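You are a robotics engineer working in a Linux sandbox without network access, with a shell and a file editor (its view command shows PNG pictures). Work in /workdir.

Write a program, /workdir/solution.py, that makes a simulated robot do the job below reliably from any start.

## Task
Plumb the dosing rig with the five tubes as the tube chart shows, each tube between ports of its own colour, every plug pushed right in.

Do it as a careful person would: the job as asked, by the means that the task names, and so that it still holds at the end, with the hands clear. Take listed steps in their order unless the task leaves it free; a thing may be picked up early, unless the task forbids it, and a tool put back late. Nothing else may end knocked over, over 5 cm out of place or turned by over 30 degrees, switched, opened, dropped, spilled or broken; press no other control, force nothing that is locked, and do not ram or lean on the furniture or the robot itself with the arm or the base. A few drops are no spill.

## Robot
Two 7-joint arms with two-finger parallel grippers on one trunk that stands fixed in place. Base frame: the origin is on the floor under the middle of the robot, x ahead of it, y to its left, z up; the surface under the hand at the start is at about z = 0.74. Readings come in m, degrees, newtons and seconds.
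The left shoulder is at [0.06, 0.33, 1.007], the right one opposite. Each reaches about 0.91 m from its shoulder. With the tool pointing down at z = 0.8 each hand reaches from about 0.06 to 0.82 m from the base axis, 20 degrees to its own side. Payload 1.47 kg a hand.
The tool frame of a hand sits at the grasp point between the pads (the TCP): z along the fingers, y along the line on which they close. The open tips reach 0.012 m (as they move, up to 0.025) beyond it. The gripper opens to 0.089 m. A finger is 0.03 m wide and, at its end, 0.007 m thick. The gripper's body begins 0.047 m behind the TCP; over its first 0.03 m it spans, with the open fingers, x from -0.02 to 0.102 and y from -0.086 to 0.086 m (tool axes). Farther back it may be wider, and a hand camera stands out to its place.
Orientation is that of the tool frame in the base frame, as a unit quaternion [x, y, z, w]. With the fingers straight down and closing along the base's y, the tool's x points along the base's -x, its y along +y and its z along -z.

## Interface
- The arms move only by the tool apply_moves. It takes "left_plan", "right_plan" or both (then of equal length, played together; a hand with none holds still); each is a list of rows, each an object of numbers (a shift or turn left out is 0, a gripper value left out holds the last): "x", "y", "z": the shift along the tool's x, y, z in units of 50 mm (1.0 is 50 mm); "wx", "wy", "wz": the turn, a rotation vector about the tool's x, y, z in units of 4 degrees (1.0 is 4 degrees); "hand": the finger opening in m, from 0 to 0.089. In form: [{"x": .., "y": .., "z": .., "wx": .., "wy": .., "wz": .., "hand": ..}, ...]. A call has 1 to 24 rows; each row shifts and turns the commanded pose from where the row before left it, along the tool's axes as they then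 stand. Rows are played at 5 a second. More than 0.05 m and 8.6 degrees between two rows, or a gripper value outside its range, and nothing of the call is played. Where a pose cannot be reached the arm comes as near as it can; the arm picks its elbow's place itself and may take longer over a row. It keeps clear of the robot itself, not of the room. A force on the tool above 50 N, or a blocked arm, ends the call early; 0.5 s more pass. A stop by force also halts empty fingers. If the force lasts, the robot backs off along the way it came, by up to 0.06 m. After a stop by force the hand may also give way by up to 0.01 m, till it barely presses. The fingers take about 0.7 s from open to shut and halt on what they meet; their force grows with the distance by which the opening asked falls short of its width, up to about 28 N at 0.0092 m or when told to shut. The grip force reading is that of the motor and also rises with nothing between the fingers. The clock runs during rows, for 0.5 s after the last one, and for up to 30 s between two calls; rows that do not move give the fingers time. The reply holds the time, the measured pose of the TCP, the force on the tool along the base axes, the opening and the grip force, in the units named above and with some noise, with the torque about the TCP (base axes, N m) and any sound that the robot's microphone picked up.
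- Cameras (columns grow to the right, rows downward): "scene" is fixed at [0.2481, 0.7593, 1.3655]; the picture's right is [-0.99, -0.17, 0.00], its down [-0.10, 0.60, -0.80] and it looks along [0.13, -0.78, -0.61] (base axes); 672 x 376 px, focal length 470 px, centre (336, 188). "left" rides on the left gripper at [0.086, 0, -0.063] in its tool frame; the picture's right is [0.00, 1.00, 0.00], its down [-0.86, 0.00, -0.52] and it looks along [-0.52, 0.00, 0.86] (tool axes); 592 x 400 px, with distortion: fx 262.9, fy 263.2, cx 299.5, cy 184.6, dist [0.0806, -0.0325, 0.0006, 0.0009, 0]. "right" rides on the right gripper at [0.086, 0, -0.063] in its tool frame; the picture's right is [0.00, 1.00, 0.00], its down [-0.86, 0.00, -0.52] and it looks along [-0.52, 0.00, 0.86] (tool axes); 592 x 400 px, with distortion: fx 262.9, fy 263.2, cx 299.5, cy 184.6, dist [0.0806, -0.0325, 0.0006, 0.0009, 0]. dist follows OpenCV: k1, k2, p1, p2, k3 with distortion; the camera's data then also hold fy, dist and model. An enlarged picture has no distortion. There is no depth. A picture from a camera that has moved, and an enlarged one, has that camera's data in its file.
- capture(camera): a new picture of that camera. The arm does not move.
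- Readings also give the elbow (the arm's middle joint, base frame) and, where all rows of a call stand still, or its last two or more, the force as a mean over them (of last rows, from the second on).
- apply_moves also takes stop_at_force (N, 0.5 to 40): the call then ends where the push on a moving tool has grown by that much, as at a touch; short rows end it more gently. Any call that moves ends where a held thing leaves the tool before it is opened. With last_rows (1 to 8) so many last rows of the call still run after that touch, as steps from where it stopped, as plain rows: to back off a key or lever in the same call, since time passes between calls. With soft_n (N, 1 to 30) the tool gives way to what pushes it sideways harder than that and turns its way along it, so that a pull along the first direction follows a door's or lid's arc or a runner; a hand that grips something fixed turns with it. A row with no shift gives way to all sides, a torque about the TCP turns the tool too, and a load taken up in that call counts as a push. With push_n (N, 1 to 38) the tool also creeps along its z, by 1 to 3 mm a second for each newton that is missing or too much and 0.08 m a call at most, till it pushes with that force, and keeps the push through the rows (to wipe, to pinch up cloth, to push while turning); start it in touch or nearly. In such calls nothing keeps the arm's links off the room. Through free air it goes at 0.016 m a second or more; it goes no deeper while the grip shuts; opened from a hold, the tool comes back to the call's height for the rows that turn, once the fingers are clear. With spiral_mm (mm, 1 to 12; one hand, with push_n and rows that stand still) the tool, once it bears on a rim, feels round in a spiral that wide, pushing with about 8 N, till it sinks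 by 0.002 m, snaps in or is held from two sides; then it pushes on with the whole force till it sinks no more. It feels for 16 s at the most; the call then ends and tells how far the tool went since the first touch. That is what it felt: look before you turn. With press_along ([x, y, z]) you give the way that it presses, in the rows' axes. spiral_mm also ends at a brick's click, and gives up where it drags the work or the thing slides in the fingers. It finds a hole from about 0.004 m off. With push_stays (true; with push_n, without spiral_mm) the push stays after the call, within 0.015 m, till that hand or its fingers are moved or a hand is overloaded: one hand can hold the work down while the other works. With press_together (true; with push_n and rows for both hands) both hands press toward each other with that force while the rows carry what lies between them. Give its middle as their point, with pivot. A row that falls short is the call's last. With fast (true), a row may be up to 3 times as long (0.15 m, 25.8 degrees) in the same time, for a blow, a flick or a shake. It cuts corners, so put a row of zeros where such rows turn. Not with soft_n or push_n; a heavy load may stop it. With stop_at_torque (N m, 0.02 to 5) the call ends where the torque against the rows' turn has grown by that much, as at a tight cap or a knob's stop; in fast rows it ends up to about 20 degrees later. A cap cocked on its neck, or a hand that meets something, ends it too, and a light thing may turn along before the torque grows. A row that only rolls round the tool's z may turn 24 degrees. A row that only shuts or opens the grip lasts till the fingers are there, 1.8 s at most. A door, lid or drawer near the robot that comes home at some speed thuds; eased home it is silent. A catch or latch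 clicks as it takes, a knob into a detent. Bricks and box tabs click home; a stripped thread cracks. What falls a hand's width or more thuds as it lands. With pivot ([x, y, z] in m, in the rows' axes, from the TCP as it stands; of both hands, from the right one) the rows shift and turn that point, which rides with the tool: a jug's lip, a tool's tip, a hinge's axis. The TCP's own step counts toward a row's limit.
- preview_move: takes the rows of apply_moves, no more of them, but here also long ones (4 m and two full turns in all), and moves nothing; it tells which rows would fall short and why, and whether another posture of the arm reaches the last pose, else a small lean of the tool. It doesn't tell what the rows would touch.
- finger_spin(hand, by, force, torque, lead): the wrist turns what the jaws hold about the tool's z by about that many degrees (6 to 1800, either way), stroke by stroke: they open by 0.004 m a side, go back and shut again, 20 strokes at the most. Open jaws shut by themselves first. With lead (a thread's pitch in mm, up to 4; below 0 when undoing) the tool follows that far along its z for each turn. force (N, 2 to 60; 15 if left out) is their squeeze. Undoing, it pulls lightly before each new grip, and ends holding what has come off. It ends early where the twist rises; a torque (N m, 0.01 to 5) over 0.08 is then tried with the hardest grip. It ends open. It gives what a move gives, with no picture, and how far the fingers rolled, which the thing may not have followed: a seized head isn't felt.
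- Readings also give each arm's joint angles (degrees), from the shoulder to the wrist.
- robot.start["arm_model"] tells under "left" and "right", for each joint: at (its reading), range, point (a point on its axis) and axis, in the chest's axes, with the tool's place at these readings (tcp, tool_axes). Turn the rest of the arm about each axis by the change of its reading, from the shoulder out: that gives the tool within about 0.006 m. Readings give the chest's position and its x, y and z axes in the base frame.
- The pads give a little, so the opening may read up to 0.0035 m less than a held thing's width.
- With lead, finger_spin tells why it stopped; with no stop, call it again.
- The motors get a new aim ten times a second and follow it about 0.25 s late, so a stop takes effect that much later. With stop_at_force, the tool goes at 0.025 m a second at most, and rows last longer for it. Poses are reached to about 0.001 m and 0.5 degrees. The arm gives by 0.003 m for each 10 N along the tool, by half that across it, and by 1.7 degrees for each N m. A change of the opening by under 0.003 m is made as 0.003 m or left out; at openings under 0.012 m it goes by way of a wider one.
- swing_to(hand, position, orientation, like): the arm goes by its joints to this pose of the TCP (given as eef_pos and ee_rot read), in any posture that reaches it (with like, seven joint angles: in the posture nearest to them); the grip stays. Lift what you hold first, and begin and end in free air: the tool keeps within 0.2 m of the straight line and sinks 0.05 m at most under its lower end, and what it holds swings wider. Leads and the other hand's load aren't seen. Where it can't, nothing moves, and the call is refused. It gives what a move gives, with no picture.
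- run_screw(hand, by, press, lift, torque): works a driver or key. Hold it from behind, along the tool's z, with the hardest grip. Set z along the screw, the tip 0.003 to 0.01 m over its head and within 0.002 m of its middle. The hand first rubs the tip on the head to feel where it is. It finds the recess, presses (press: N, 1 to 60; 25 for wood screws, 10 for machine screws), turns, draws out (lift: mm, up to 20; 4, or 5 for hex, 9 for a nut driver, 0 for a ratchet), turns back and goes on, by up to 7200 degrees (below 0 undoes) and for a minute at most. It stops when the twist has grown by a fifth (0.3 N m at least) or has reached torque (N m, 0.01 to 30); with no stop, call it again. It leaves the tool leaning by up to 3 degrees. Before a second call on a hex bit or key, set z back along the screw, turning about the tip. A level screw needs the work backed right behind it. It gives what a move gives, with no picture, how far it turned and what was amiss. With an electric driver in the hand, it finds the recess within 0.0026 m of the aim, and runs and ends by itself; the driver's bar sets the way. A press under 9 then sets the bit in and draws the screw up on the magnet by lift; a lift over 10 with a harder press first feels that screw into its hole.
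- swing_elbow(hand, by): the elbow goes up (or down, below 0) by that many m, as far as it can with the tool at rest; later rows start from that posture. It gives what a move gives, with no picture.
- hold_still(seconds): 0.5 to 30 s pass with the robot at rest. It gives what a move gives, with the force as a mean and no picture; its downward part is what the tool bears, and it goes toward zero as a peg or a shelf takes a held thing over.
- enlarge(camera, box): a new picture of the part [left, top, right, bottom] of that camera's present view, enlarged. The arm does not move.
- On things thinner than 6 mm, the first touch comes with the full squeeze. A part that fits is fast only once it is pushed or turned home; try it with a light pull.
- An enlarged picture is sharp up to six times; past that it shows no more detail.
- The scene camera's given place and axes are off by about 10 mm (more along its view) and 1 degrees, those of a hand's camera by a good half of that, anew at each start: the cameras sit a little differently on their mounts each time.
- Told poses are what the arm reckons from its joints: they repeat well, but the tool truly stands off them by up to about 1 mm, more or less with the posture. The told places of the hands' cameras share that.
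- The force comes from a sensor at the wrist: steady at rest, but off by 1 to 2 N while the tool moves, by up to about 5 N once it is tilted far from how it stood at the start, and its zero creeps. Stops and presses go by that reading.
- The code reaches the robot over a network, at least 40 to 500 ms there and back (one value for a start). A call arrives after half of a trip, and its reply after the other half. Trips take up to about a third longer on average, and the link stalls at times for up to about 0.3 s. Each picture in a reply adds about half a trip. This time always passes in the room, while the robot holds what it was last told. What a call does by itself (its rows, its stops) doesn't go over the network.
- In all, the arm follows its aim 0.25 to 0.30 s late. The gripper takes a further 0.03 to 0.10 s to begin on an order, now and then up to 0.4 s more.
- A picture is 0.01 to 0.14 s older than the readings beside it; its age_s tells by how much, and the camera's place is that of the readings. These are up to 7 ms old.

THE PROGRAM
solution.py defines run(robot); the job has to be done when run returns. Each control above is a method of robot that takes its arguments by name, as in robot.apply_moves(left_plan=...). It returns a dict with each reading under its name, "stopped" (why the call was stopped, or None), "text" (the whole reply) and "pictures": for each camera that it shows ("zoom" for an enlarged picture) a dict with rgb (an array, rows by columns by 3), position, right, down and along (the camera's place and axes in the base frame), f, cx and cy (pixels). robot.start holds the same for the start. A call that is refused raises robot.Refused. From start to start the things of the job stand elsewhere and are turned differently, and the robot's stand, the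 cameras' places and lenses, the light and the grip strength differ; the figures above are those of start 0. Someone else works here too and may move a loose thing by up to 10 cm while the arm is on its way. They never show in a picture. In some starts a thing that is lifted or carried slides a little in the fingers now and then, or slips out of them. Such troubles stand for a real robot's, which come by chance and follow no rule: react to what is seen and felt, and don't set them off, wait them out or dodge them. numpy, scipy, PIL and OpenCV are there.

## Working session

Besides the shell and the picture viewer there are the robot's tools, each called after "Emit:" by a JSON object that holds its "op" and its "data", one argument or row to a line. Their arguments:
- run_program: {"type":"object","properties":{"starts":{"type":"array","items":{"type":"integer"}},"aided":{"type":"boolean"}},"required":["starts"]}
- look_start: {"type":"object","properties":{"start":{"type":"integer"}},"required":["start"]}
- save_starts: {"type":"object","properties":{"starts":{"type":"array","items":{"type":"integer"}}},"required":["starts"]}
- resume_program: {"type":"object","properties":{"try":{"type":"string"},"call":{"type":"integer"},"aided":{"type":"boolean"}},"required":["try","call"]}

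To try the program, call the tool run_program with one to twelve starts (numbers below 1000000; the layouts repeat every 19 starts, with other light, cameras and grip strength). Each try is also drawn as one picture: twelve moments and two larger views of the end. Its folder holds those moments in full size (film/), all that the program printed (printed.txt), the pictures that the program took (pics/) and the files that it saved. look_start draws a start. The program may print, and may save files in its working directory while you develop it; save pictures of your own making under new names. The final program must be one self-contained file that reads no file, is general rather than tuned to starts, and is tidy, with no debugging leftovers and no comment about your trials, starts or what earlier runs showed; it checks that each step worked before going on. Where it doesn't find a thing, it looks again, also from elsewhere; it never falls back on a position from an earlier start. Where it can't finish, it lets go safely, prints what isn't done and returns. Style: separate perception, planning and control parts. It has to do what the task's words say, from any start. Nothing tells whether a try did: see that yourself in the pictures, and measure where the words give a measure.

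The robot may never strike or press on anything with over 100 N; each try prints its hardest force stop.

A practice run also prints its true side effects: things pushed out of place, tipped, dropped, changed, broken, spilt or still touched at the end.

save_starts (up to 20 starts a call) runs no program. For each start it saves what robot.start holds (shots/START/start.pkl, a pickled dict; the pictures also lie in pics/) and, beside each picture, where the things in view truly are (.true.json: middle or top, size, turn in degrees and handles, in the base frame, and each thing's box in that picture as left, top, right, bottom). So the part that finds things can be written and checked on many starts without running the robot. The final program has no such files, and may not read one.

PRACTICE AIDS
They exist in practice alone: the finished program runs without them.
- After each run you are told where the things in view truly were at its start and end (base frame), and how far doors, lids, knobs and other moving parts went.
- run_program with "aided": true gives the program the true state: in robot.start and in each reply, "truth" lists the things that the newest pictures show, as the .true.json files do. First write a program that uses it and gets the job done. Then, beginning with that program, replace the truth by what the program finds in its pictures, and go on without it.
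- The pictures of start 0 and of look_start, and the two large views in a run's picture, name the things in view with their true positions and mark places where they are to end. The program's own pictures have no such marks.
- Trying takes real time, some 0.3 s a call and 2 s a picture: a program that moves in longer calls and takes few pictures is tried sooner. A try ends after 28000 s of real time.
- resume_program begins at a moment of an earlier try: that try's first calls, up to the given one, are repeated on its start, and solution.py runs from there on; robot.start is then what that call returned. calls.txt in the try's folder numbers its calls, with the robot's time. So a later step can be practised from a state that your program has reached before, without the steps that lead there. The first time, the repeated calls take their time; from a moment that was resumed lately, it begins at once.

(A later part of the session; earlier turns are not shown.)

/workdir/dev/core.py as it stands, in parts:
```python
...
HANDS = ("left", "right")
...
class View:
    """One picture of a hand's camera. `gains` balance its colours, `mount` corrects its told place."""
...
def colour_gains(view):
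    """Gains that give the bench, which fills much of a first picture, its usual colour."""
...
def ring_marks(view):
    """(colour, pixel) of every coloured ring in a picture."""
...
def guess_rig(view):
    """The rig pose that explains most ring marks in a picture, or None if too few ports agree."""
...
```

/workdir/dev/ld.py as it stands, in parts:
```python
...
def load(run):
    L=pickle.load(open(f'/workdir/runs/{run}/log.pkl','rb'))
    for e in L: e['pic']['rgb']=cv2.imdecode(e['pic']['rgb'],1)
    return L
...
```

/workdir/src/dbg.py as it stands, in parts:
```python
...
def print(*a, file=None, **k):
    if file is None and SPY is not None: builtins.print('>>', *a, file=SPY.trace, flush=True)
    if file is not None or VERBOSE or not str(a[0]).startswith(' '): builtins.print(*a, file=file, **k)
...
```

```bash
cd /workdir; sed -n 1780,2267p solution.py
```

```text
    def parked(self, hand):
        return is_parked(self.joints(hand))

    def park(self, hand):
        """Fold an arm away to its own side, out of the other's way."""
        if not self.parked(hand):
            self.travel(hand, np.r_[PARKED[:6], np.clip(self.joints(hand)[6], -2.5, 2.5)])

    def point_camera(self, hand, eye, target, picture_down):
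        """Bring a hand's camera to a place; it may be rolled if that suits the arm."""
        poses = [(*camera_pose(eye, target, turn(UP * roll) @ picture_down), 0.7 * abs(roll))
                 for roll in (0.0, -0.35, 0.35, -0.8, 0.8)]
        q = plan_posture(self.room, hand, poses, self.joints(hand), PARKED, self.opening(hand))
        if q is None:
            raise Setback(f"the {hand} camera cannot get to {np.round(eye, 2)}")
        if self.room.arm_clearance(hand, q[None], self.joints(other_hand(hand)))[0] < 0.015:
            self.park(other_hand(hand))
        self.travel(hand, q)


# ---------------------------------------------------------------------------- handling a plug

SQUEEZE = 0.011                 # asking for this much less than a thing's width gives the hardest grip
HARDEST_PUSH = 34.0             # N, to make a plug snap in
LAST_PUSH = 18.0                # N, to close the gap that is left after the snap
FREE_HEIGHT = 0.23              # above the bench, over the tops of the tubes
HOME_DEPTH = SPIGOT_END - BODY_HALF
PROUD = 0.0015                  # a plug that stands higher than this in its port is not home


def holds_plug(hands, hand, width=2 * BODY_RADIUS):
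    return -0.0045 < hands.opening(hand) - width < 0.0025


def close_on(hands, hand, grip):
    """Shut the fingers. Returns whether they hold what the grip is meant for."""
    hands.grip(hand, max(0.0, grip.width - SQUEEZE))
    return holds_plug(hands, hand, grip.width)


def check_approach(hands, hand, grip):
    position, axes = hands.pose(hand)
    aside = np.linalg.norm(np.cross(position - grip.position, grip.axes[:, 2]))
    if aside > 0.003 or np.linalg.norm(turn_of(axes.T @ grip.axes)) > 0.06:
        raise Rethink(f"the {hand} hand cannot line up with the {grip.hold.colour} plug")


def take(hands, hand, plug, grip):
    """From the start of the approach, find a plug closely and grip it. Returns the grip made."""
    views = []
    for distance in (APPROACH, 0.024):
        hands.slide(hand, grip.position - distance * grip.axes[:, 2], grip.axes, opening=grip.opening)
        views.append(hands.zoom(hand, plug.centre, 0.038))
        spread = pose_spread(0.0025 * np.eye(3), 0.1 * np.array(across(plug.axis)))
        found = search_plug(views, plug, spread * (1.0 if len(views) == 1 else 0.6))
        if found.match < 0.35:
            raise Setback(f"the {plug.colour} plug is not where it was seen")
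        plug.centre, plug.axis = found.centre, found.axis
        grip = make_grip(hands.room.rig, plug, grip.plug_frame[:, 1], grip.slant, grip.opening, grip.by_spigot)
    ahead = grip.axes[:, 2]
    hands.slide(hand, grip.position - 0.016 * ahead, grip.axes)
    check_approach(hands, hand, grip)
    touched = hands.slide(hand, grip.position + (0.004 if grip.shortfall > 0.001 else 0.0) * ahead, grip.axes,
                          step=0.003, stop_at_force=3)
    check_approach(hands, hand, grip)
    position = hands.pose(hand)[0]
    if (grip.position - position) @ ahead > 0.003:
        raise Setback(f"the fingers did not get down beside the {plug.colour} plug")
    if touched:
        hands.slide(hand, position - 0.001 * ahead)
    if not close_on(hands, hand, grip):
        hands.grip(hand, grip.opening)
        raise Setback(f"the fingers did not close squarely on the {plug.colour} plug")
    return grip


def measure_hold(hands, hand, hold):
    """A close picture of the plug in a hand, and the plug's pose in the tool frame."""
    position, axes = hands.pose(hand)
    guess = Plug(hold.colour, position + axes @ hold.centre, axes @ hold.axis)
    view = hands.zoom(hand, guess.at(0.012), 0.036)
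    plug = measure_held(view, guess, axes)
    if plug.match < 0.55:
        raise Setback(f"the {hold.colour} plug does not show between the fingers")
    return view, Plug(hold.colour, (plug.centre - position) @ axes, plug.axis @ axes, plug.match)


def carry(hands, hand, way, width=2 * BODY_RADIUS):
    """Take a held plug along some postures, from the first of them."""
    for q in thin_out(hands.room, hand, way):
        before = hands.force(hand)
        try:
            hands.swing(hand, q)
        finally:
            if not holds_plug(hands, hand, width):
                raise Setback("the plug slipped out of the fingers")
        if np.linalg.norm(hands.force(hand) - before) > 12.0:
            raise Setback("the tube is caught")


def aim(hands, hand, hold, port, front):
    """Bring a held plug just above a port by sight. Returns the hold and the tool pose for home."""
    place = hands.room.rig.port(port)
    for height in (0.013, 0.006):
        view, hold = measure_hold(hands, hand, hold)
        ring = measure_ring(view, port, place, 0.004)
        place = place if ring is None else ring
        home = plan_seat(hands.room, hand, hold, place, front, hands.joints(hand))
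        if home is None:
            raise Setback(f"the {hold.colour} plug has turned too far in the fingers")
        hands.slide(hand, home[0] + (HOME_DEPTH + height) * UP, home[1], step=0.01)
    return hold, home


def free_load(hands, hand):
    """What the wrist reads while the hand touches nothing."""
    hands.call("hold_still", seconds=0.5)
    return hands.load(hand)


def push_home(hands, hand, port, tare):
    """Push a plug that has entered its port until it has snapped in and bears firmly, or the force is spent.

    Side forces and bending would wedge the spigot in its bore, so the hand yields to both.
    Returns by how much the arm has given under the push.
    """
    bore = hands.room.rig.port(port) - 0.003 * UP
    level = np.array([1.0, 1.0, 0.0])
    commanded, limit = hands.pose(hand)[0][2], HARDEST_PUSH
    with tolerating("a push was cut short"):
        for _ in range(16):
            force, torque = hands.load(hand) - tare
            if hands.heard("snap"):
                limit = LAST_PUSH
            if force[2] > limit:
                break
            bending = torque + np.cross(hands.pose(hand)[0] - bore, force)
            step = 0.004 if force[2] < 4 else 0.002
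            hands.nudge(hand, 0.0003 * force * level - step * UP, np.clip(0.07 * bending * level, -0.02, 0.02), bore)
            commanded -= step
        return hands.pose(hand)[0][2] - commanded
    return 0.0


def insert(hands, hand, hold, port, front):
    """Put a held plug's spigot into a port, feeling for the hole if it meets the rim.

    Returns what the wrist read before the touch.
    """
    for spiral in (5, 7, 9):
        hold, (home, axes) = aim(hands, hand, hold, port, front)
        tare = free_load(hands, hand)
        hands.slide(hand, home + (HOME_DEPTH - 0.005) * UP, axes, step=0.002, stop_at_force=2.5)
        down = hands.pose(hand)[1].T @ -UP
        hands.call("apply_moves", **{hand + "_plan": [{}] * 3}, push_n=10, spiral_mm=spiral, press_along=down.tolist())
        position = hands.pose(hand)[0]
        if not holds_plug(hands, hand):
            raise Setback("the plug slipped out of the fingers")
        if position[2] - home[2] < HOME_DEPTH - 0.004:
            return tare
        hands.slide(hand, position + (HOVER - 0.004) * UP, step=0.01)
    raise Setback(f"the plug did not find its way into {PORT_NAME[port]}")


def check_port(hands, hand, port):
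    """Note from a close picture whether a plug stands in a port, and how far out."""
    rig, gaps = hands.room.rig, hands.room.gaps
    gap = measure_gap(hands.zoom(hand, rig.port(port) + 0.018 * UP, 0.036), rig, port)
    gaps.pop(port, None)
    if gap is not None:
        gaps[port] = gap


def seat(hands, hand, port, tare):
    """Push a plug home, let go of it and check from close by how it stands."""
    give = push_home(hands, hand, port, tare)
    hands.grip(hand, RELEASE)
    hands.slide(hand, hands.pose(hand)[0] + (give + 0.002) * UP)
    position, axes = hands.pose(hand)
    hands.slide(hand, position - BACK_OFF * axes[:, 2] + 0.002 * UP, step=0.01)
    check_port(hands, hand, port)


def approach_port(hands, regrip):
    """Bring open fingers in front of the plug in a port, and look at it."""
    hand, grip = regrip.hand, regrip.grip
    hands.park(other_hand(hand))
    hands.grip(hand, grip.opening)
    hands.travel(hand, regrip.above)
    hands.slide(hand, grip.position - BACK_OFF * grip.axes[:, 2], grip.axes)
    check_port(hands, hand, regrip.port)


def take_seated(hands, regrip):
    """Grip the plug in a port. Returns what the wrist read before the touch."""
    hand, grip = regrip.hand, regrip.grip
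    if hands.slide(hand, grip.position, grip.axes, step=0.004, stop_at_force=5):
        raise Setback(f"the fingers met something beside {PORT_NAME[regrip.port]}")
    tare = free_load(hands, hand)
    if not close_on(hands, hand, grip):
        raise Setback(f"the fingers did not close squarely on the plug in {PORT_NAME[regrip.port]}")
    return tare


def press_again(hands, port):
    """Take a fresh hold of a plug that stands out of its port and push it home."""
    regrip = plan_press(hands.room, port)
    if regrip is None:
        raise Setback(f"neither hand gets at the plug in {PORT_NAME[port]}")
    approach_port(hands, regrip)
    if hands.room.gaps.get(port, 0.0) > PROUD:
        seat(hands, regrip.hand, port, take_seated(hands, regrip))


def withdraw(hands, hand):
    """Take a hand back along its fingers and up above the tubes; if it meets one, round it by the front."""
    position, axes = hands.pose(hand)
    if position[2] > TABLE_Z + FREE_HEIGHT - 0.02:
        return
    hands.slide(hand, position - 0.025 * axes[:, 2] + 0.004 * UP, stop_at_force=8)
    hands.make_room(hand, 0.0)
    for _ in range(4):
        if not hands.slide(hand, np.r_[hands.pose(hand)[0][:2], TABLE_Z + FREE_HEIGHT], stop_at_force=5):
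            return
        hands.slide(hand, hands.pose(hand)[0] - (0.03, 0.0, 0.003), stop_at_force=8)


def let_go(hands, hand):
    """Open a hand: wide, so that nothing stays hooked in it, unless other things are close."""
    position, axes = hands.pose(hand)
    fingers = position + finger_outline(0.06) @ axes.T
    roomy = (hands.room.solid_distance(fingers).min() > 0.004
             and segment_distance(fingers, hands.room.standing(but=None)).min() > BODY_RADIUS + 0.004)
    hands.grip(hand, 0.06 if roomy else RELEASE)


def clear_hands(hands):
    """Open the hands and bring them into free air."""
    for hand in HANDS:
        with tolerating("a hand was left where it is"):
            if hands.opening(hand) < 0.02:
                let_go(hands, hand)
            if not hands.parked(hand):
                withdraw(hands, hand)


def lay_down(hands, hand):
    hands.slide(hand, hands.pose(hand)[0] - LIFT * UP, step=0.004, stop_at_force=3)


def put_back(hands, hand, way):
    """Carry a plug back along as much of a way as it has come, and lay it down."""
    hands.slide(hand, hands.pose(hand)[0] + 0.02 * UP, stop_at_force=5)
    here = np.argmin(np.linalg.norm(way - hands.joints(hand), axis=1))
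    carry(hands, hand, np.vstack([hands.joints(hand), way[here::-1]]))
    lay_down(hands, hand)


def run_transfer(hands, transfer):
    hand, room = transfer.hand, hands.room
    hands.park(other_hand(hand))
    hands.grip(hand, transfer.grip.opening)
    hands.travel(hand, transfer.above)
    grip = take(hands, hand, transfer.plug, transfer.grip)
    try:
        hands.slide(hand, hands.pose(hand)[0] + LIFT * UP, step=0.01)
        carry(hands, hand, transfer.carry, grip.width)
        if transfer.port is None:
            lay_down(hands, hand)
            return
        tare = insert(hands, hand, grip.hold, transfer.port, transfer.front)
    except Setback:
        if holds_plug(hands, hand):
            with tolerating("the plug was not put back"):
                put_back(hands, hand, transfer.carry)
        raise
    room.show(room.without(transfer.plug).plugs)
    room.tubes = np.vstack([room.tubes, transfer.arch])
    seat(hands, hand, transfer.port, tare)


def run_removal(hands, regrip):
    """Pull a plug out of its port and lay its tube down on the bench."""
    hand = regrip.hand
    approach_port(hands, regrip)
    if regrip.port not in hands.room.gaps:
        return
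    take_seated(hands, regrip)
    if hands.slide(hand, hands.pose(hand)[0] + (HOME_DEPTH + HOVER) * UP, step=0.004, stop_at_force=25):
        raise Setback(f"the plug does not come out of {PORT_NAME[regrip.port]}")
    del hands.room.gaps[regrip.port]
    carry(hands, hand, regrip.carry)
    lay_down(hands, hand)


# ======================================================================================
# The job
# ======================================================================================

# Camera stations as (eye, target, the picture's down) in the rig's frame, for the left hand;
# the right hand's are mirrored about the middle of the row.
CALIBRATION_STATIONS = (
    ((-0.08, 0.10, 0.27), (0.02, 0.06, 0.05), (1.0, 0.0, 0.0)),
    ((-0.03, -0.02, 0.26), (-0.02, 0.12, 0.05), (0.0, 1.0, 0.0)),
    ((0.02, 0.08, 0.26), (-0.05, 0.08, 0.05), (-1.0, 0.0, 0.0)),
    ((-0.03, 0.20, 0.26), (-0.02, 0.08, 0.05), (0.0, -1.0, 0.0)),
)
SURVEY_STATIONS = (
    ((-0.02, 0.13, 0.38), (-0.13, 0.13, 0.0), (-1.0, 0.0, 0.0)),
    ((-0.19, 0.16, 0.37), (-0.12, 0.15, 0.0), (1.0, 0.0, 0.0)),
)
SEARCH_STATIONS = (
    ((-0.20, 0.05, 0.25), (-0.10, 0.08, 0.0), (1.0, 0.0, 0.0)),
    ((-0.13, 0.30, 0.33), (-0.10, 0.28, 0.0), (1.0, 0.0, 0.0)),
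    ((-0.02, 0.22, 0.35), (-0.05, 0.18, 0.0), (-1.0, 0.0, 0.0)),
)
MOST_STEPS = 30
MOST_REPEATS = 3
PORT_GROUPS = (("left", (0, 1, 2)), ("left", (3, 4, 5)), ("right", (6, 7, 8)), ("right", (9,)))


def tour(hands, hand, stations):
    """(posture, picture) from those of some stations that a hand can get to."""
    rig, stops = hands.room.rig, []
    mirror, middle = np.array([1.0, SIDE[hand], 1.0]), np.array([0.0, -0.04, 0.0])
    for eye, target, picture_down in stations:
        with tolerating("a view was left out"):
            hands.point_camera(hand, rig.place(middle + mirror * eye), rig.place(middle + mirror * target),
                               rig.direction(mirror * picture_down))
            stops.append((hands.joints(hand), hands.look(hand)))
    return stops


def find_rig(hands):
    """Find the rig, then view it with each hand turned several ways to calibrate the cameras.

    Returns the postures and pictures of the first survey.
    """
    views = [hands.view(hand, hands.robot.start["pictures"][hand]) for hand in HANDS]
    rig = calibrate(views)
    for x, hand in itertools.product((0.52, 0.62, 0.42), HANDS):
        if rig is None:
            with tolerating("a view was left out"):
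                hands.point_camera(hand, np.array([x - 0.12, 0.1 * SIDE[hand], 1.10]), np.array([x, 0.0, 0.79]),
                                   np.array([1.0, 0.0, 0.0]))
                views.append(hands.look(hand))
                rig = calibrate(views)
    if rig is None:
        raise Setback("the rig is not in sight")
    hands.room.rig, stops = rig, []
    for hand in HANDS:
        with tolerating("an arm was left where it is"):
            hands.park(other_hand(hand))
        views += [view for _, view in tour(hands, hand, CALIBRATION_STATIONS)]
        stops += tour(hands, hand, SURVEY_STATIONS)
    hands.room.rig = calibrate(views + [view for _, view in stops]) or rig
    return stops


def survey_again(hands, stops):
    """New pictures from the postures of the first survey, whose corrections they take over."""
    views = []
    for hand in sorted(HANDS, key=hands.parked):
        own = [(q, view) for q, view in stops if view.hand == hand]
        for q, first in sorted(own, key=lambda stop: np.abs(stop[0] - hands.joints(hand)).max()):
            with tolerating("a view was left out"):
                hands.park(other_hand(hand))
                hands.travel(hand, q)
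                hands.grip(hand, WIDE_OPEN)
                views.append(hands.look(hand))
                views[-1].set_mount(first.mount)
    return views


def look_at_ports(hands, hand, ports, middle, offset):
    """Check some ports from a camera place that lies by an offset off their middle, in the rig's frame."""
    rig = hands.room.rig
    with tolerating("a view was left out"):
        hands.point_camera(hand, rig.place(middle + offset), rig.place(middle + (-0.02, 0.0, 0.0)),
                           rig.direction((1.0, 0.0, 0.0)))
        for port in ports:
            check_port(hands, hand, port)


def inspect(hands, ports):
    """Look closely at some ports. One that shows no plug gets a look of its own, as a finger may have hidden it."""
    for hand, group in PORT_GROUPS:
        wanted = sorted(set(group) & set(ports))
        if wanted:
            look_at_ports(hands, hand, wanted, PORT_PLACE[wanted].mean(0), (-0.22, 0.0, 0.16))
        for port in wanted:
            if port not in hands.room.gaps:
                look_at_ports(hands, hand, [port], PORT_PLACE[port], (-0.18, 0.02 * SIDE[hand], 0.17))


def take_stock(hands, views):
    """Bring the room up to date from survey pictures, and look further where they leave doubt."""
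    room, ports = hands.room, range(len(PORTS))
    room.show(survey_plugs(views, room.rig, room.gaps))
    noted = set(room.gaps)
    doubtful = [port for port in ports if shows_filled(views, room.rig, port) != (port in noted)]
    inspect(hands, ports if len(noted) == len(PORTS) else doubtful)
    if noted != set(room.gaps):
        room.show(survey_plugs(views, room.rig, room.gaps))
    if len(room.plugs) < len(PORTS) or any(plug.partner is None for plug in room.plugs):
        for hand in sorted(HANDS, key=hands.parked):
            views = views + [view for _, view in tour(hands, hand, SEARCH_STATIONS)]
        room.show(survey_plugs(views, room.rig, room.gaps))


def left_to_do(room):
    """What keeps the rig from being plumbed, in words."""
    empty = [f"{PORT_NAME[port]} has no plug" for port in range(len(PORTS)) if port not in room.gaps]
    proud = [f"the plug in {PORT_NAME[port]} stands out" for port, gap in room.gaps.items() if gap > PROUD]
    return empty + proud + [f"the tube from {PORT_NAME[plug.port]} leads to {PORT_NAME[plug.partner.port]}"
                            for plug in room.plugs if plug.port is not None and misled(plug)]


class Job:
    """The round of looking and acting, with a memory of what has been tried."""

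    def __init__(self, hands):
        self.hands, self.room = hands, hands.room
        self.mishaps = []                       # transfers that went wrong
        self.pressed = []                       # ports whose plug was pressed once more
        self.shifted = False                    # whether a plug has been moved along the bench
        self.removals = 0
        self.idle = 0                           # surveys in a row that showed no step to take

    def next_transfer(self):
        """The next plug to move: first a tube that might fall, last a plug that is only in an awkward place."""
        room, mishaps = self.room, self.mishaps
        return ((None if self.shifted else choose_rescue(room, mishaps)) or choose_parting(room, mishaps)
                or choose_transfer(room, mishaps) or choose_shift(room, mishaps))

    def step(self):
        """Do the most useful thing that is open. Returns False if there is none."""
        for port, gap in self.room.gaps.items():
            if gap > PROUD and self.pressed.count(port) < MOST_REPEATS:
                self.pressed.append(port)
                press_again(self.hands, port)
                return True
        transfer = self.next_transfer()
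        if transfer is not None:
            try:
                run_transfer(self.hands, transfer)
            except Setback:
                self.mishaps.append(transfer)
                raise
            self.shifted |= transfer.port is None
            return True
        removal = choose_removal(self.room) if self.idle and self.removals < MOST_REPEATS else None
        if removal is not None:
            self.removals += 1
            run_removal(self.hands, removal)
        return removal is not None

    def plumb(self):
        """Survey and take the next step, until all is done or fresh surveys show no step any more."""
        stops = find_rig(self.hands)
        take_stock(self.hands, [view for _, view in stops])
        for _ in range(MOST_STEPS):
            if not left_to_do(self.room) or self.idle == MOST_REPEATS:
                return
            try:
                self.idle = 0 if self.step() else self.idle + 1
            except Setback as setback:
                print("setback:", setback)
                self.idle = 0
                if isinstance(setback, Rethink):
                    clear_hands(self.hands)
                    continue
            clear_hands(self.hands)
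            take_stock(self.hands, survey_again(self.hands, stops))


def run(robot):
    hands = Hands(robot)
    try:
        Job(hands).plumb()
    except Exception as trouble:                # whatever ends the job, the hands must let go and clear off
        print(f"the job was given up: {trouble!r}")
    clear_hands(hands)
    for hand in HANDS:
        with tolerating("an arm was left where it is"):
            hands.park(hand)
    undone = left_to_do(hands.room)
    print("not done: " + "; ".join(undone) if undone else "all ten plugs are home")
```

```bash
cd /workdir && ls runs/036_start1012/pics; cat runs/036_start1012/calls.txt; cat dev/mp.py; cat dev/up.py | head -80; ls shots | head -50
```

```text
000_left.json
000_left.png
000_right.json
000_right.png
000_scene.json
000_scene.png
002_left.json
002_left.png
006_right.json
006_right.png
011_left.json
011_left.png
018_right.json
018_right.png
020_left.json
020_left.png
024_right.json
024_right.png
1 1.8 s swing_to
2 2.0 s capture
3 5.4 s swing_to
4 7.5 s swing_to
5 7.6 s capture
6 11.1 s swing_to
7 13.8 s swing_to
8 15.0 s swing_to
9 15.1 s capture
10 16.7 s swing_to
11 19.2 s swing_to
12 21.5 s swing_to
13 23.9 s swing_to
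14 24.1 s capture
15 28.3 s swing_to
16 28.5 s capture
17 32.7 s swing_to
18 35.5 s swing_to
19 35.7 s capture
20 39.3 s swing_to
import sys,cv2,glob,numpy as np
run=sys.argv[1]; lo,hi=int(sys.argv[2]),int(sys.argv[3]); cols=int(sys.argv[4]) if len(sys.argv)>4 else 3
F=[f for f in sorted(glob.glob(f'/workdir/runs/{run}/pics/*.png')) if lo<=int(f.split('/')[-1][:3])<=hi]
W=1776//cols; H=W*400//592; T=[]
for f in F:
    im=cv2.resize(cv2.imread(f),(W,H),interpolation=cv2.INTER_AREA); cv2.putText(im,f.split('/')[-1][:-4],(4,16),0,0.55,(0,0,255),2); T.append(im)
while len(T)%cols: T.append(np.zeros_like(T[0]))
cv2.imwrite('/workdir/pics/m.png',np.vstack([np.hstack(T[i:i+cols]) for i in range(0,len(T),cols)]))
from ld import *
class Replay:
    def __init__(s,run):
        s.run=run; s.P={}
        for f in sorted(glob.glob(f'/workdir/runs/{run}/pics/*.png')):
            n,cam=os.path.basename(f)[:-4].split('_')
            if cam=='scene': continue
            p=json.load(open(f[:-4]+'.json')); p['rgb']=cv2.imread(f)[:,:,::-1].copy(); s.P[int(n),cam]=p
        s.gains={h:colour_gains(View(s.P[0,h],h,0.0887)) for h in HANDS}
        keys=sorted(s.P); first=[]
        for k in keys:
            if k[1]=='zoom': break
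            first.append(k)
        s.first=first[:14]; s.V=[View(s.P[k],k[1],0.0887,s.gains[k[1]]) for k in s.first]
        s.rig=calibrate(s.V)
        s.arms={h:Arm(start_of(int(run.split('start')[1])%19),h) for h in HANDS}
    def view(s,n,hand=None,opening=0.0887):
        k=next(k for k in s.P if k[0]==n); h=hand or k[1]
        v=View(s.P[k],h,opening,s.gains[h],s.rig.mounts[h])
        for w in s.V:
            if w.hand==h and np.linalg.norm(w.told_position-v.told_position)<0.004 and np.abs(w.told_axes-v.told_axes).max()<0.02: v.set_mount(w.mount)
        return v
    def room(s,ns,gaps):
        r=Room(s.arms); r.rig=s.rig; r.gaps={g:0.0 for g in gaps}; s.views=[s.view(n) for n in ns]
        r.show(survey_plugs(s.views,s.rig,r.gaps)); return r
def show(r):
    for p in r.plugs:
        print(p.colour[:4],r.rig.local(p.centre).round(3),p.axis.round(2),'m%.2f'%p.match,'port',p.port,'->',r.plugs.index(p.partner) if p.partner else None,'' if p.covered is None else np.flatnonzero(p.covered))
0
1
10
11
12
13
14
15
16
17
18
2
3
4
5
6
7
8
9
```

View /workdir/runs/036_start1012/film.png

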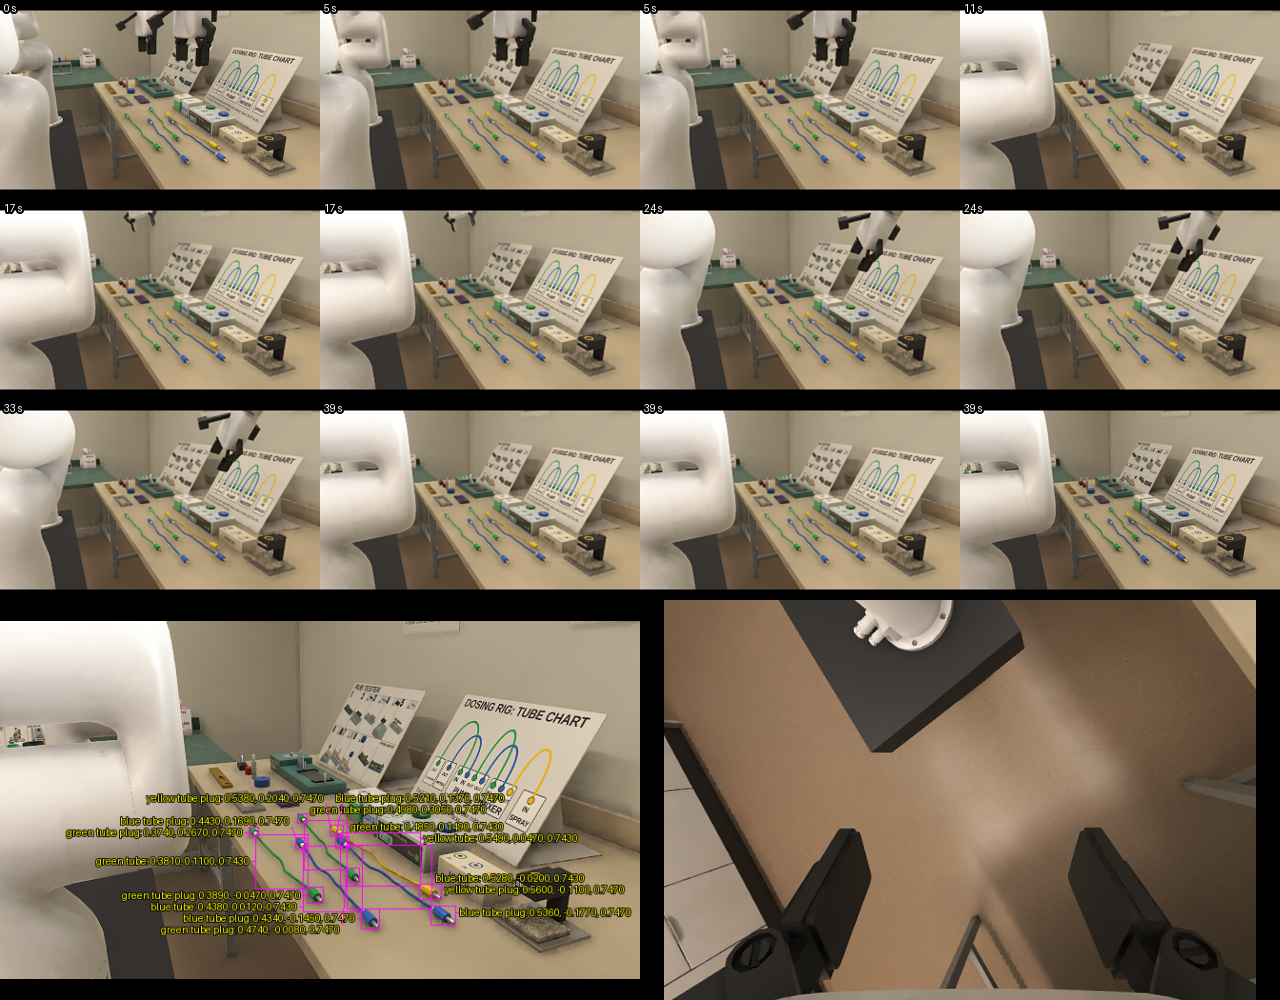

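```bash
cd /workdir && python3 - <<'P'
import cv2,glob,numpy as np
F=[f for f in sorted(glob.glob('runs/036_start1012/pics/*.png')) if 'scene' not in f]
T=[]
for f in F:
    im=cv2.imread(f); cv2.putText(im,f.split('/')[-1][:-4],(4,16),0,0.55,(0,0,255),2); T.append(im)
while len(T)%3: T.append(np.zeros_like(T[0]))
cv2.imwrite('pics/m.png',np.vstack([np.hstack(T[i:i+3]) for i in range(0,len(T),3)]))
P
cat dev/ld.py | head -40
cd dev && cat > t60.py <<'P'
from ld import *
import sys
run=sys.argv[1]
P={}
for f in sorted(glob.glob(f'/workdir/runs/{run}/pics/*.png'))[:12]:
    n,cam=os.path.basename(f)[:-4].split('_')
    if cam not in HANDS: continue
    p=json.load(open(f[:-4]+'.json')); p['rgb']=cv2.imread(f)[:,:,::-1].copy(); P[int(n),cam]=p
gains={h:colour_gains(View(P[0,h],h,0.0887)) for h in HANDS}
print(gains)
for k,p in P.items():
    v=View(p,k[1],0.0887,gains[k[1]])
    m=ring_marks(v)
    print(k,v.told_position.round(2),[(c[0],tuple(np.int32(x).tolist())) for c,x in m],guess_rig(v))
P
python3 t60.py 036_start1012; python3 t60.py 036_start2000
```

```text
import sys,pickle,numpy as np,cv2,json,glob,time,os
sys.path.insert(0,'/workdir/dev')
import core
from core import *
np.set_printoptions(precision=4,suppress=True,linewidth=220)
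def load(run):
    L=pickle.load(open(f'/workdir/runs/{run}/log.pkl','rb'))
    for e in L: e['pic']['rgb']=cv2.imdecode(e['pic']['rgb'],1)
    return L
def start_of(n): return pickle.load(open(f'/workdir/shots/{n}/start.pkl','rb'))
def gains_of(n):
    st=start_of(n); return {h:colour_gains(View(st['pictures'][h],h,0.0887)) for h in HANDS}
def view(e,gains=None,rig=None):
    h=e['cam']
    return View(e['pic'],h,e['read'][h+'_opening'],e['gains'] if 'gains' in e else gains[h] if gains else 1.0,e['mount'] if 'mount' in e else rig.mounts[h] if rig else np.zeros(6))
def views(L,gains=None,rig=None): return [view(e,gains,rig) for e in L]
def big(v,S=2): return cv2.resize(v.rgb[:,:,::-1],None,fx=S,fy=S,interpolation=cv2.INTER_CUBIC)
def px(v,P,S): return np.round((v.project(P)+0.5)*S-0.5).astype(np.int32)
def draw_plug(v,p,img=None,S=2,col=(255,0,255)):
    if img is None: img=big(v,S)
    along,radius,angle,_,_,lo,hi=CONTOUR
    sight=unit(v.position-p.centre); lat=unit(np.cross(p.axis,sight)); c=p.axis@sight
    P=p.centre+along[:,None]*p.axis+radius[:,None]*(np.sin(angle)[:,None]*lat+np.cos(angle)[:,None]*np.cross(lat,p.axis))
    for u in px(v,P[(c>=lo)&(c<=hi)],S): cv2.circle(img,tuple(u.tolist()),1,col,-1)
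    cv2.circle(img,tuple(px(v,p.at(SPIGOT_END),S).tolist()),2,(0,0,255),-1)
    if p.tube is not None:
        for k,u in enumerate(px(v,p.tube,S)): cv2.circle(img,tuple(u.tolist()),1,(0,0,255) if p.covered is not None and p.covered[k] else (255,255,255),-1)
    return img
def tool(e):
    h=e['cam']; return np.array(e['read'][h+'_eef_pos']),Rotation.from_quat(e['read'][h+'_ee_rot']).as_matrix()
def start_for(run):
    f=f'/workdir/runs/{run}/start.pkl'
    return pickle.load(open(f,'rb')) if os.path.exists(f) else start_of(int(run.split('start')[1])%19)
{'left': array([0.9971, 1.    , 0.9672]), 'right': array([0.9681, 1.    , 0.999 ])}
(0, 'left') [0.35 0.16 1.09] [('g', (255, 257)), ('b', (255, 257)), ('b', (314, 239)), ('b', (239, 233)), ('y', (14, 250))] None
(0, 'right') [ 0.34 -0.17  1.1 ] [('b', (540, 240)), ('b', (456, 234)), ('b', (400, 234)), ('y', (253, 248))] None
(2, 'left') [0.4 0.1 1.1] [('g', (264, 296)), ('b', (328, 344)), ('b', (264, 296)), ('b', (277, 263)), ('b', (243, 217))] None
(6, 'right') [ 0.4 -0.1  1.1] [('g', (402, 205)), ('b', (303, 298)), ('b', (343, 239)), ('b', (402, 204)), ('b', (375, 196)), ('y', (285, 324))] None
(11, 'left') [0.5 0.1 1.1] [('g', (514, 293)), ('g', (373, 218)), ('g', (312, 189)), ('g', (342, 241)), ('b', (342, 242)), ('b', (341, 203)), ('b', (284, 176)), ('y', (147, 120))] None
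(18, 'right') [ 0.5 -0.1  1.1] [('g', (257, 213)), ('g', (322, 175)), ('g', (370, 184)), ('b', (228, 228)), ('b', (295, 189)), ('b', (370, 185)), ('b', (347, 162)), ('b', (414, 133)), ('b', (321, 211)), ('y', (103, 302))] [0.6215 0.0514 0.74   0.    ]
(20, 'left') [0.3 0.1 1.1] [('g', (352, 342)), ('b', (352, 342)), ('b', (341, 311)), ('b', (288, 297)), ('b', (299, 326))] None
(24, 'right') [ 0.3 -0.1  1.1] [('g', (396, 290)), ('b', (335, 302)), ('b', (396, 290)), ('b', (377, 274)), ('y', (583, 25))] None
{'left': array([0.9892, 1.    , 1.0372]), 'right': array([0.9875, 1.    , 1.0255])}
(0, 'left') [0.33 0.2  1.11] [('g', (235, 239)), ('b', (223, 263)), ('b', (280, 245)), ('b', (208, 239)), ('b', (170, 264))] None
(0, 'right') [ 0.28 -0.15  1.15] [('b', (488, 256)), ('b', (374, 250))] None
(2, 'left') [0.4 0.1 1.1] [('g', (287, 299)), ('g', (254, 306)), ('g', (250, 247)), ('g', (215, 199)), ('b', (319, 358)), ('b', (254, 306)), ('b', (268, 272)), ('b', (233, 223)), ('b', (201, 181)), ('b', (220, 255)), ('y', (188, 163)), ('y', (140, 118))] [0.6386 0.0345 0.74   0.    ]
(6, 'left') [0.55 0.1  1.01] [('g', (546, 282)), ('g', (304, 218)), ('g', (347, 183)), ('g', (259, 142)), ('g', (175, 112)), ('b', (546, 282)), ('b', (435, 230)), ('b', (304, 218)), ('b', (347, 183)), ('b', (302, 162)), ('b', (259, 142)), ('b', (218, 123)), ('b', (142, 97)), ('b', (222, 178)), ('y', (109, 81))] [0.6287 0.0343 0.74   0.    ]
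(8, 'left') [ 0.6  -0.02  1.  ] [('g', (273, 283)), ('g', (269, 171)), ('g', (214, 154)), ('g', (261, 71)), ('b', (270, 236)), ('b', (214, 154)), ('b', (265, 127)), ('b', (261, 71)), ('b', (189, 36))] None
(11, 'left') [0.65 0.08 1.  ] [('g', (362, 120)), ('g', (249, 119)), ('g', (28, 115)), ('g', (492, 97)), ('g', (274, 52)), ('b', (362, 120)), ('b', (249, 119)), ('b', (305, 120)), ('b', (420, 119)), ('b', (141, 116)), ('b', (27, 115)), ('b', (492, 97)), ('b', (547, 97)), ('b', (274, 53)), ('b', (404, 51))] [0.6345 0.0539 0.74   0.    ]
(13, 'left') [0.6 0.2 1. ] [('g', (316, 284)), ('g', (307, 230)), ('g', (360, 178)), ('g', (310, 151)), ('b', (315, 306)), ('b', (307, 261)), ('b', (308, 194)), ('b', (361, 178)), ('b', (310, 151)), ('b', (317, 54)), ('b', (351, 251)), ('y', (310, 394))] [0.6199 0.0498 0.74   0.    ]
(16, 'left') [0.61 0.13 1.12] [('g', (311, 85)), ('g', (386, 84)), ('g', (176, 80)), ('g', (471, 71)), ('g', (332, 39)), ('b', (386, 84)), ('b', (311, 85)), ('b', (348, 84)), ('b', (424, 84)), ('b', (246, 82)), ('b', (508, 70)), ('b', (332, 39)), ('b', (414, 38)), ('y', (544, 70))] [0.6358 0.0522 0.74   0.    ]
(18, 'left') [0.44 0.16 1.11] [('g', (333, 310)), ('g', (197, 288)), ('g', (225, 261)), ('g', (163, 238)), ('g', (98, 217)), ('b', (276, 287)), ('b', (197, 288)), ('b', (195, 249)), ('b', (132, 226)), ('b', (69, 206)), ('y', (40, 195))] [0.6314 0.0315 0.74   0.    ]
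(22, 'right') [ 0.55 -0.1   1.01] [('g', (450, 200)), ('g', (288, 177)), ('g', (392, 162)), ('g', (473, 156)), ('b', (450, 201)), ('b', (246, 180)), ('b', (349, 165)), ('b', (433, 159)), ('b', (548, 156)), ('b', (370, 208)), ('y', (57, 205)), ('y', (202, 183))] [0.6293 0.0497 0.74   0.0175]
(25, 'right') [0.6  0.02 1.  ] [('g', (337, 137)), ('b', (334, 174)), ('b', (327, 75)), ('b', (394, 42)), ('y', (326, 289)), ('y', (332, 205))] None
```

View /workdir/pics/m.png

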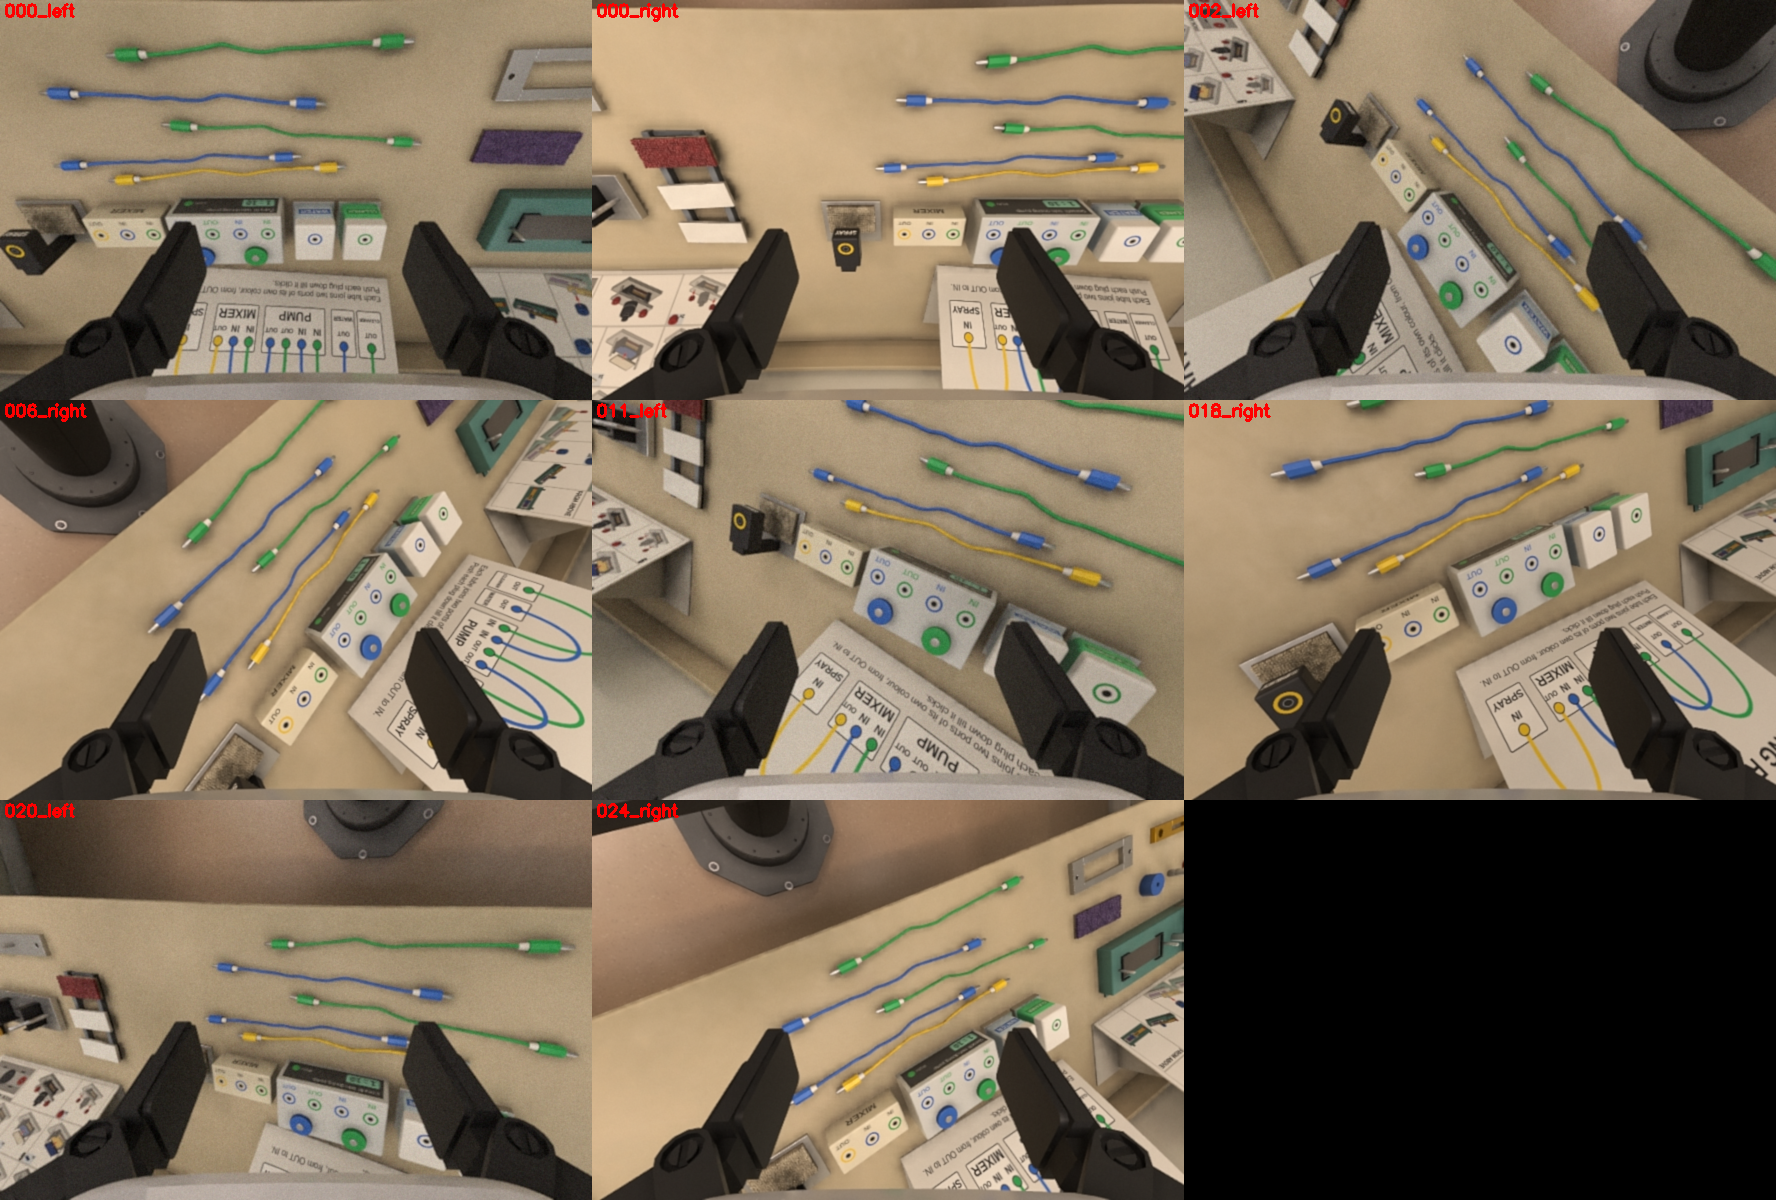

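Emit:
{"op": "save_starts", "data": {
  "starts": [7000,7001,7002,7003,7004,7005,7006,7007,7008,7009,7010,7011,7012,7013,7014,7015,7016,7017,7018,1012]
}}

```text
shots/7000: start.pkl, pics/000_scene.true.json, pics/000_right.true.json, pics/000_left.true.json
shots/7001: start.pkl, pics/000_scene.true.json, pics/000_right.true.json, pics/000_left.true.json
shots/7002: start.pkl, pics/000_scene.true.json, pics/000_right.true.json, pics/000_left.true.json
shots/7003: start.pkl, pics/000_scene.true.json, pics/000_right.true.json, pics/000_left.true.json
shots/7004: start.pkl, pics/000_scene.true.json, pics/000_right.true.json, pics/000_left.true.json
shots/7005: start.pkl, pics/000_scene.true.json, pics/000_right.true.json, pics/000_left.true.json
shots/7006: start.pkl, pics/000_scene.true.json, pics/000_right.true.json, pics/000_left.true.json
shots/7007: start.pkl, pics/000_scene.true.json, pics/000_right.true.json, pics/000_left.true.json
shots/7008: start.pkl, pics/000_scene.true.json, pics/000_right.true.json, pics/000_left.true.json
shots/7009: start.pkl, pics/000_scene.true.json, pics/000_right.true.json, pics/000_left.true.json
shots/7010: start.pkl, pics/000_scene.true.json, pics/000_right.true.json, pics/000_left.true.json
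shots/7011: start.pkl, pics/000_scene.true.json, pics/000_right.true.json, pics/000_left.true.json
shots/7012: start.pkl, pics/000_scene.true.json, pics/000_right.true.json, pics/000_left.true.json
shots/7013: start.pkl, pics/000_scene.true.json, pics/000_right.true.json, pics/000_left.true.json
shots/7014: start.pkl, pics/000_scene.true.json, pics/000_right.true.json, pics/000_left.true.json
shots/7015: start.pkl, pics/000_scene.true.json, pics/000_right.true.json, pics/000_left.true.json
shots/7016: start.pkl, pics/000_scene.true.json, pics/000_right.true.json, pics/000_left.true.json
shots/7017: start.pkl, pics/000_scene.true.json, pics/000_right.true.json, pics/000_left.true.json
shots/7018: start.pkl, pics/000_scene.true.json, pics/000_right.true.json, pics/000_left.true.json
shots/1012: start.pkl, pics/000_scene.true.json, pics/000_right.true.json, pics/000_left.true.json
```

```bash
cd /workdir && cp -r src old/src_036 && cp solution.py old/solution_036.py && ls shots | wc -l && ls shots/7000 shots/7000/pics
```

```text
39
shots/7000:
pics
start.pkl

shots/7000/pics:
000_left.json
000_left.png
000_left.true.json
000_right.json
000_right.png
000_right.true.json
000_scene.json
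000_scene.png
000_scene.true.json
```

Emit:
{"op": "save_starts", "data": {
  "starts": [7019,7020,7021,7022,7023,7024,7025,7026,7027,7028,7029,7030,7031,7032,7033,7034,7035,7036,7037,7038]
}}

```text
shots/7019: start.pkl, pics/000_scene.true.json, pics/000_right.true.json, pics/000_left.true.json
shots/7020: start.pkl, pics/000_scene.true.json, pics/000_right.true.json, pics/000_left.true.json
shots/7021: start.pkl, pics/000_scene.true.json, pics/000_right.true.json, pics/000_left.true.json
shots/7022: start.pkl, pics/000_scene.true.json, pics/000_right.true.json, pics/000_left.true.json
shots/7023: start.pkl, pics/000_scene.true.json, pics/000_right.true.json, pics/000_left.true.json
shots/7024: start.pkl, pics/000_scene.true.json, pics/000_right.true.json, pics/000_left.true.json
shots/7025: start.pkl, pics/000_scene.true.json, pics/000_right.true.json, pics/000_left.true.json
shots/7026: start.pkl, pics/000_scene.true.json, pics/000_right.true.json, pics/000_left.true.json
shots/7027: start.pkl, pics/000_scene.true.json, pics/000_right.true.json, pics/000_left.true.json
shots/7028: start.pkl, pics/000_scene.true.json, pics/000_right.true.json, pics/000_left.true.json
shots/7029: start.pkl, pics/000_scene.true.json, pics/000_right.true.json, pics/000_left.true.json
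shots/7030: start.pkl, pics/000_scene.true.json, pics/000_right.true.json, pics/000_left.true.json
shots/7031: start.pkl, pics/000_scene.true.json, pics/000_right.true.json, pics/000_left.true.json
shots/7032: start.pkl, pics/000_scene.true.json, pics/000_right.true.json, pics/000_left.true.json
shots/7033: start.pkl, pics/000_scene.true.json, pics/000_right.true.json, pics/000_left.true.json
shots/7034: start.pkl, pics/000_scene.true.json, pics/000_right.true.json, pics/000_left.true.json
shots/7035: start.pkl, pics/000_scene.true.json, pics/000_right.true.json, pics/000_left.true.json
shots/7036: start.pkl, pics/000_scene.true.json, pics/000_right.true.json, pics/000_left.true.json
shots/7037: start.pkl, pics/000_scene.true.json, pics/000_right.true.json, pics/000_left.true.json
shots/7038: start.pkl, pics/000_scene.true.json, pics/000_right.true.json, pics/000_left.true.json
```

Emit:
{"op": "save_starts", "data": {
  "starts": [7039,7040,7041,7042,7043,7044,7045,7046,7047,7048,7049,7050,7051,7052,7053,7054,7055,7056,7057,7058]
}}

```text
shots/7039: start.pkl, pics/000_scene.true.json, pics/000_right.true.json, pics/000_left.true.json
shots/7040: start.pkl, pics/000_scene.true.json, pics/000_right.true.json, pics/000_left.true.json
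shots/7041: start.pkl, pics/000_scene.true.json, pics/000_right.true.json, pics/000_left.true.json
shots/7042: start.pkl, pics/000_scene.true.json, pics/000_right.true.json, pics/000_left.true.json
shots/7043: start.pkl, pics/000_scene.true.json, pics/000_right.true.json, pics/000_left.true.json
shots/7044: start.pkl, pics/000_scene.true.json, pics/000_right.true.json, pics/000_left.true.json
shots/7045: start.pkl, pics/000_scene.true.json, pics/000_right.true.json, pics/000_left.true.json
shots/7046: start.pkl, pics/000_scene.true.json, pics/000_right.true.json, pics/000_left.true.json
shots/7047: start.pkl, pics/000_scene.true.json, pics/000_right.true.json, pics/000_left.true.json
shots/7048: start.pkl, pics/000_scene.true.json, pics/000_right.true.json, pics/000_left.true.json
shots/7049: start.pkl, pics/000_scene.true.json, pics/000_right.true.json, pics/000_left.true.json
shots/7050: start.pkl, pics/000_scene.true.json, pics/000_right.true.json, pics/000_left.true.json
shots/7051: start.pkl, pics/000_scene.true.json, pics/000_right.true.json, pics/000_left.true.json
shots/7052: start.pkl, pics/000_scene.true.json, pics/000_right.true.json, pics/000_left.true.json
shots/7053: start.pkl, pics/000_scene.true.json, pics/000_right.true.json, pics/000_left.true.json
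shots/7054: start.pkl, pics/000_scene.true.json, pics/000_right.true.json, pics/000_left.true.json
shots/7055: start.pkl, pics/000_scene.true.json, pics/000_right.true.json, pics/000_left.true.json
shots/7056: start.pkl, pics/000_scene.true.json, pics/000_right.true.json, pics/000_left.true.json
shots/7057: start.pkl, pics/000_scene.true.json, pics/000_right.true.json, pics/000_left.true.json
shots/7058: start.pkl, pics/000_scene.true.json, pics/000_right.true.json, pics/000_left.true.json
```

Emit:
{"op": "save_starts", "data": {
  "starts": [7059,7060,7061,7062,7063,7064,7065,7066,7067,7068,7069,7070,7071,7072,7073,7074,7075,7076,7077,7078]
}}

```text
shots/7059: start.pkl, pics/000_scene.true.json, pics/000_right.true.json, pics/000_left.true.json
shots/7060: start.pkl, pics/000_scene.true.json, pics/000_right.true.json, pics/000_left.true.json
shots/7061: start.pkl, pics/000_scene.true.json, pics/000_right.true.json, pics/000_left.true.json
shots/7062: start.pkl, pics/000_scene.true.json, pics/000_right.true.json, pics/000_left.true.json
shots/7063: start.pkl, pics/000_scene.true.json, pics/000_right.true.json, pics/000_left.true.json
shots/7064: start.pkl, pics/000_scene.true.json, pics/000_right.true.json, pics/000_left.true.json
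shots/7065: start.pkl, pics/000_scene.true.json, pics/000_right.true.json, pics/000_left.true.json
shots/7066: start.pkl, pics/000_scene.true.json, pics/000_right.true.json, pics/000_left.true.json
shots/7067: start.pkl, pics/000_scene.true.json, pics/000_right.true.json, pics/000_left.true.json
shots/7068: start.pkl, pics/000_scene.true.json, pics/000_right.true.json, pics/000_left.true.json
shots/7069: start.pkl, pics/000_scene.true.json, pics/000_right.true.json, pics/000_left.true.json
shots/7070: start.pkl, pics/000_scene.true.json, pics/000_right.true.json, pics/000_left.true.json
shots/7071: start.pkl, pics/000_scene.true.json, pics/000_right.true.json, pics/000_left.true.json
shots/7072: start.pkl, pics/000_scene.true.json, pics/000_right.true.json, pics/000_left.true.json
shots/7073: start.pkl, pics/000_scene.true.json, pics/000_right.true.json, pics/000_left.true.json
shots/7074: start.pkl, pics/000_scene.true.json, pics/000_right.true.json, pics/000_left.true.json
shots/7075: start.pkl, pics/000_scene.true.json, pics/000_right.true.json, pics/000_left.true.json
shots/7076: start.pkl, pics/000_scene.true.json, pics/000_right.true.json, pics/000_left.true.json
shots/7077: start.pkl, pics/000_scene.true.json, pics/000_right.true.json, pics/000_left.true.json
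shots/7078: start.pkl, pics/000_scene.true.json, pics/000_right.true.json, pics/000_left.true.json
```

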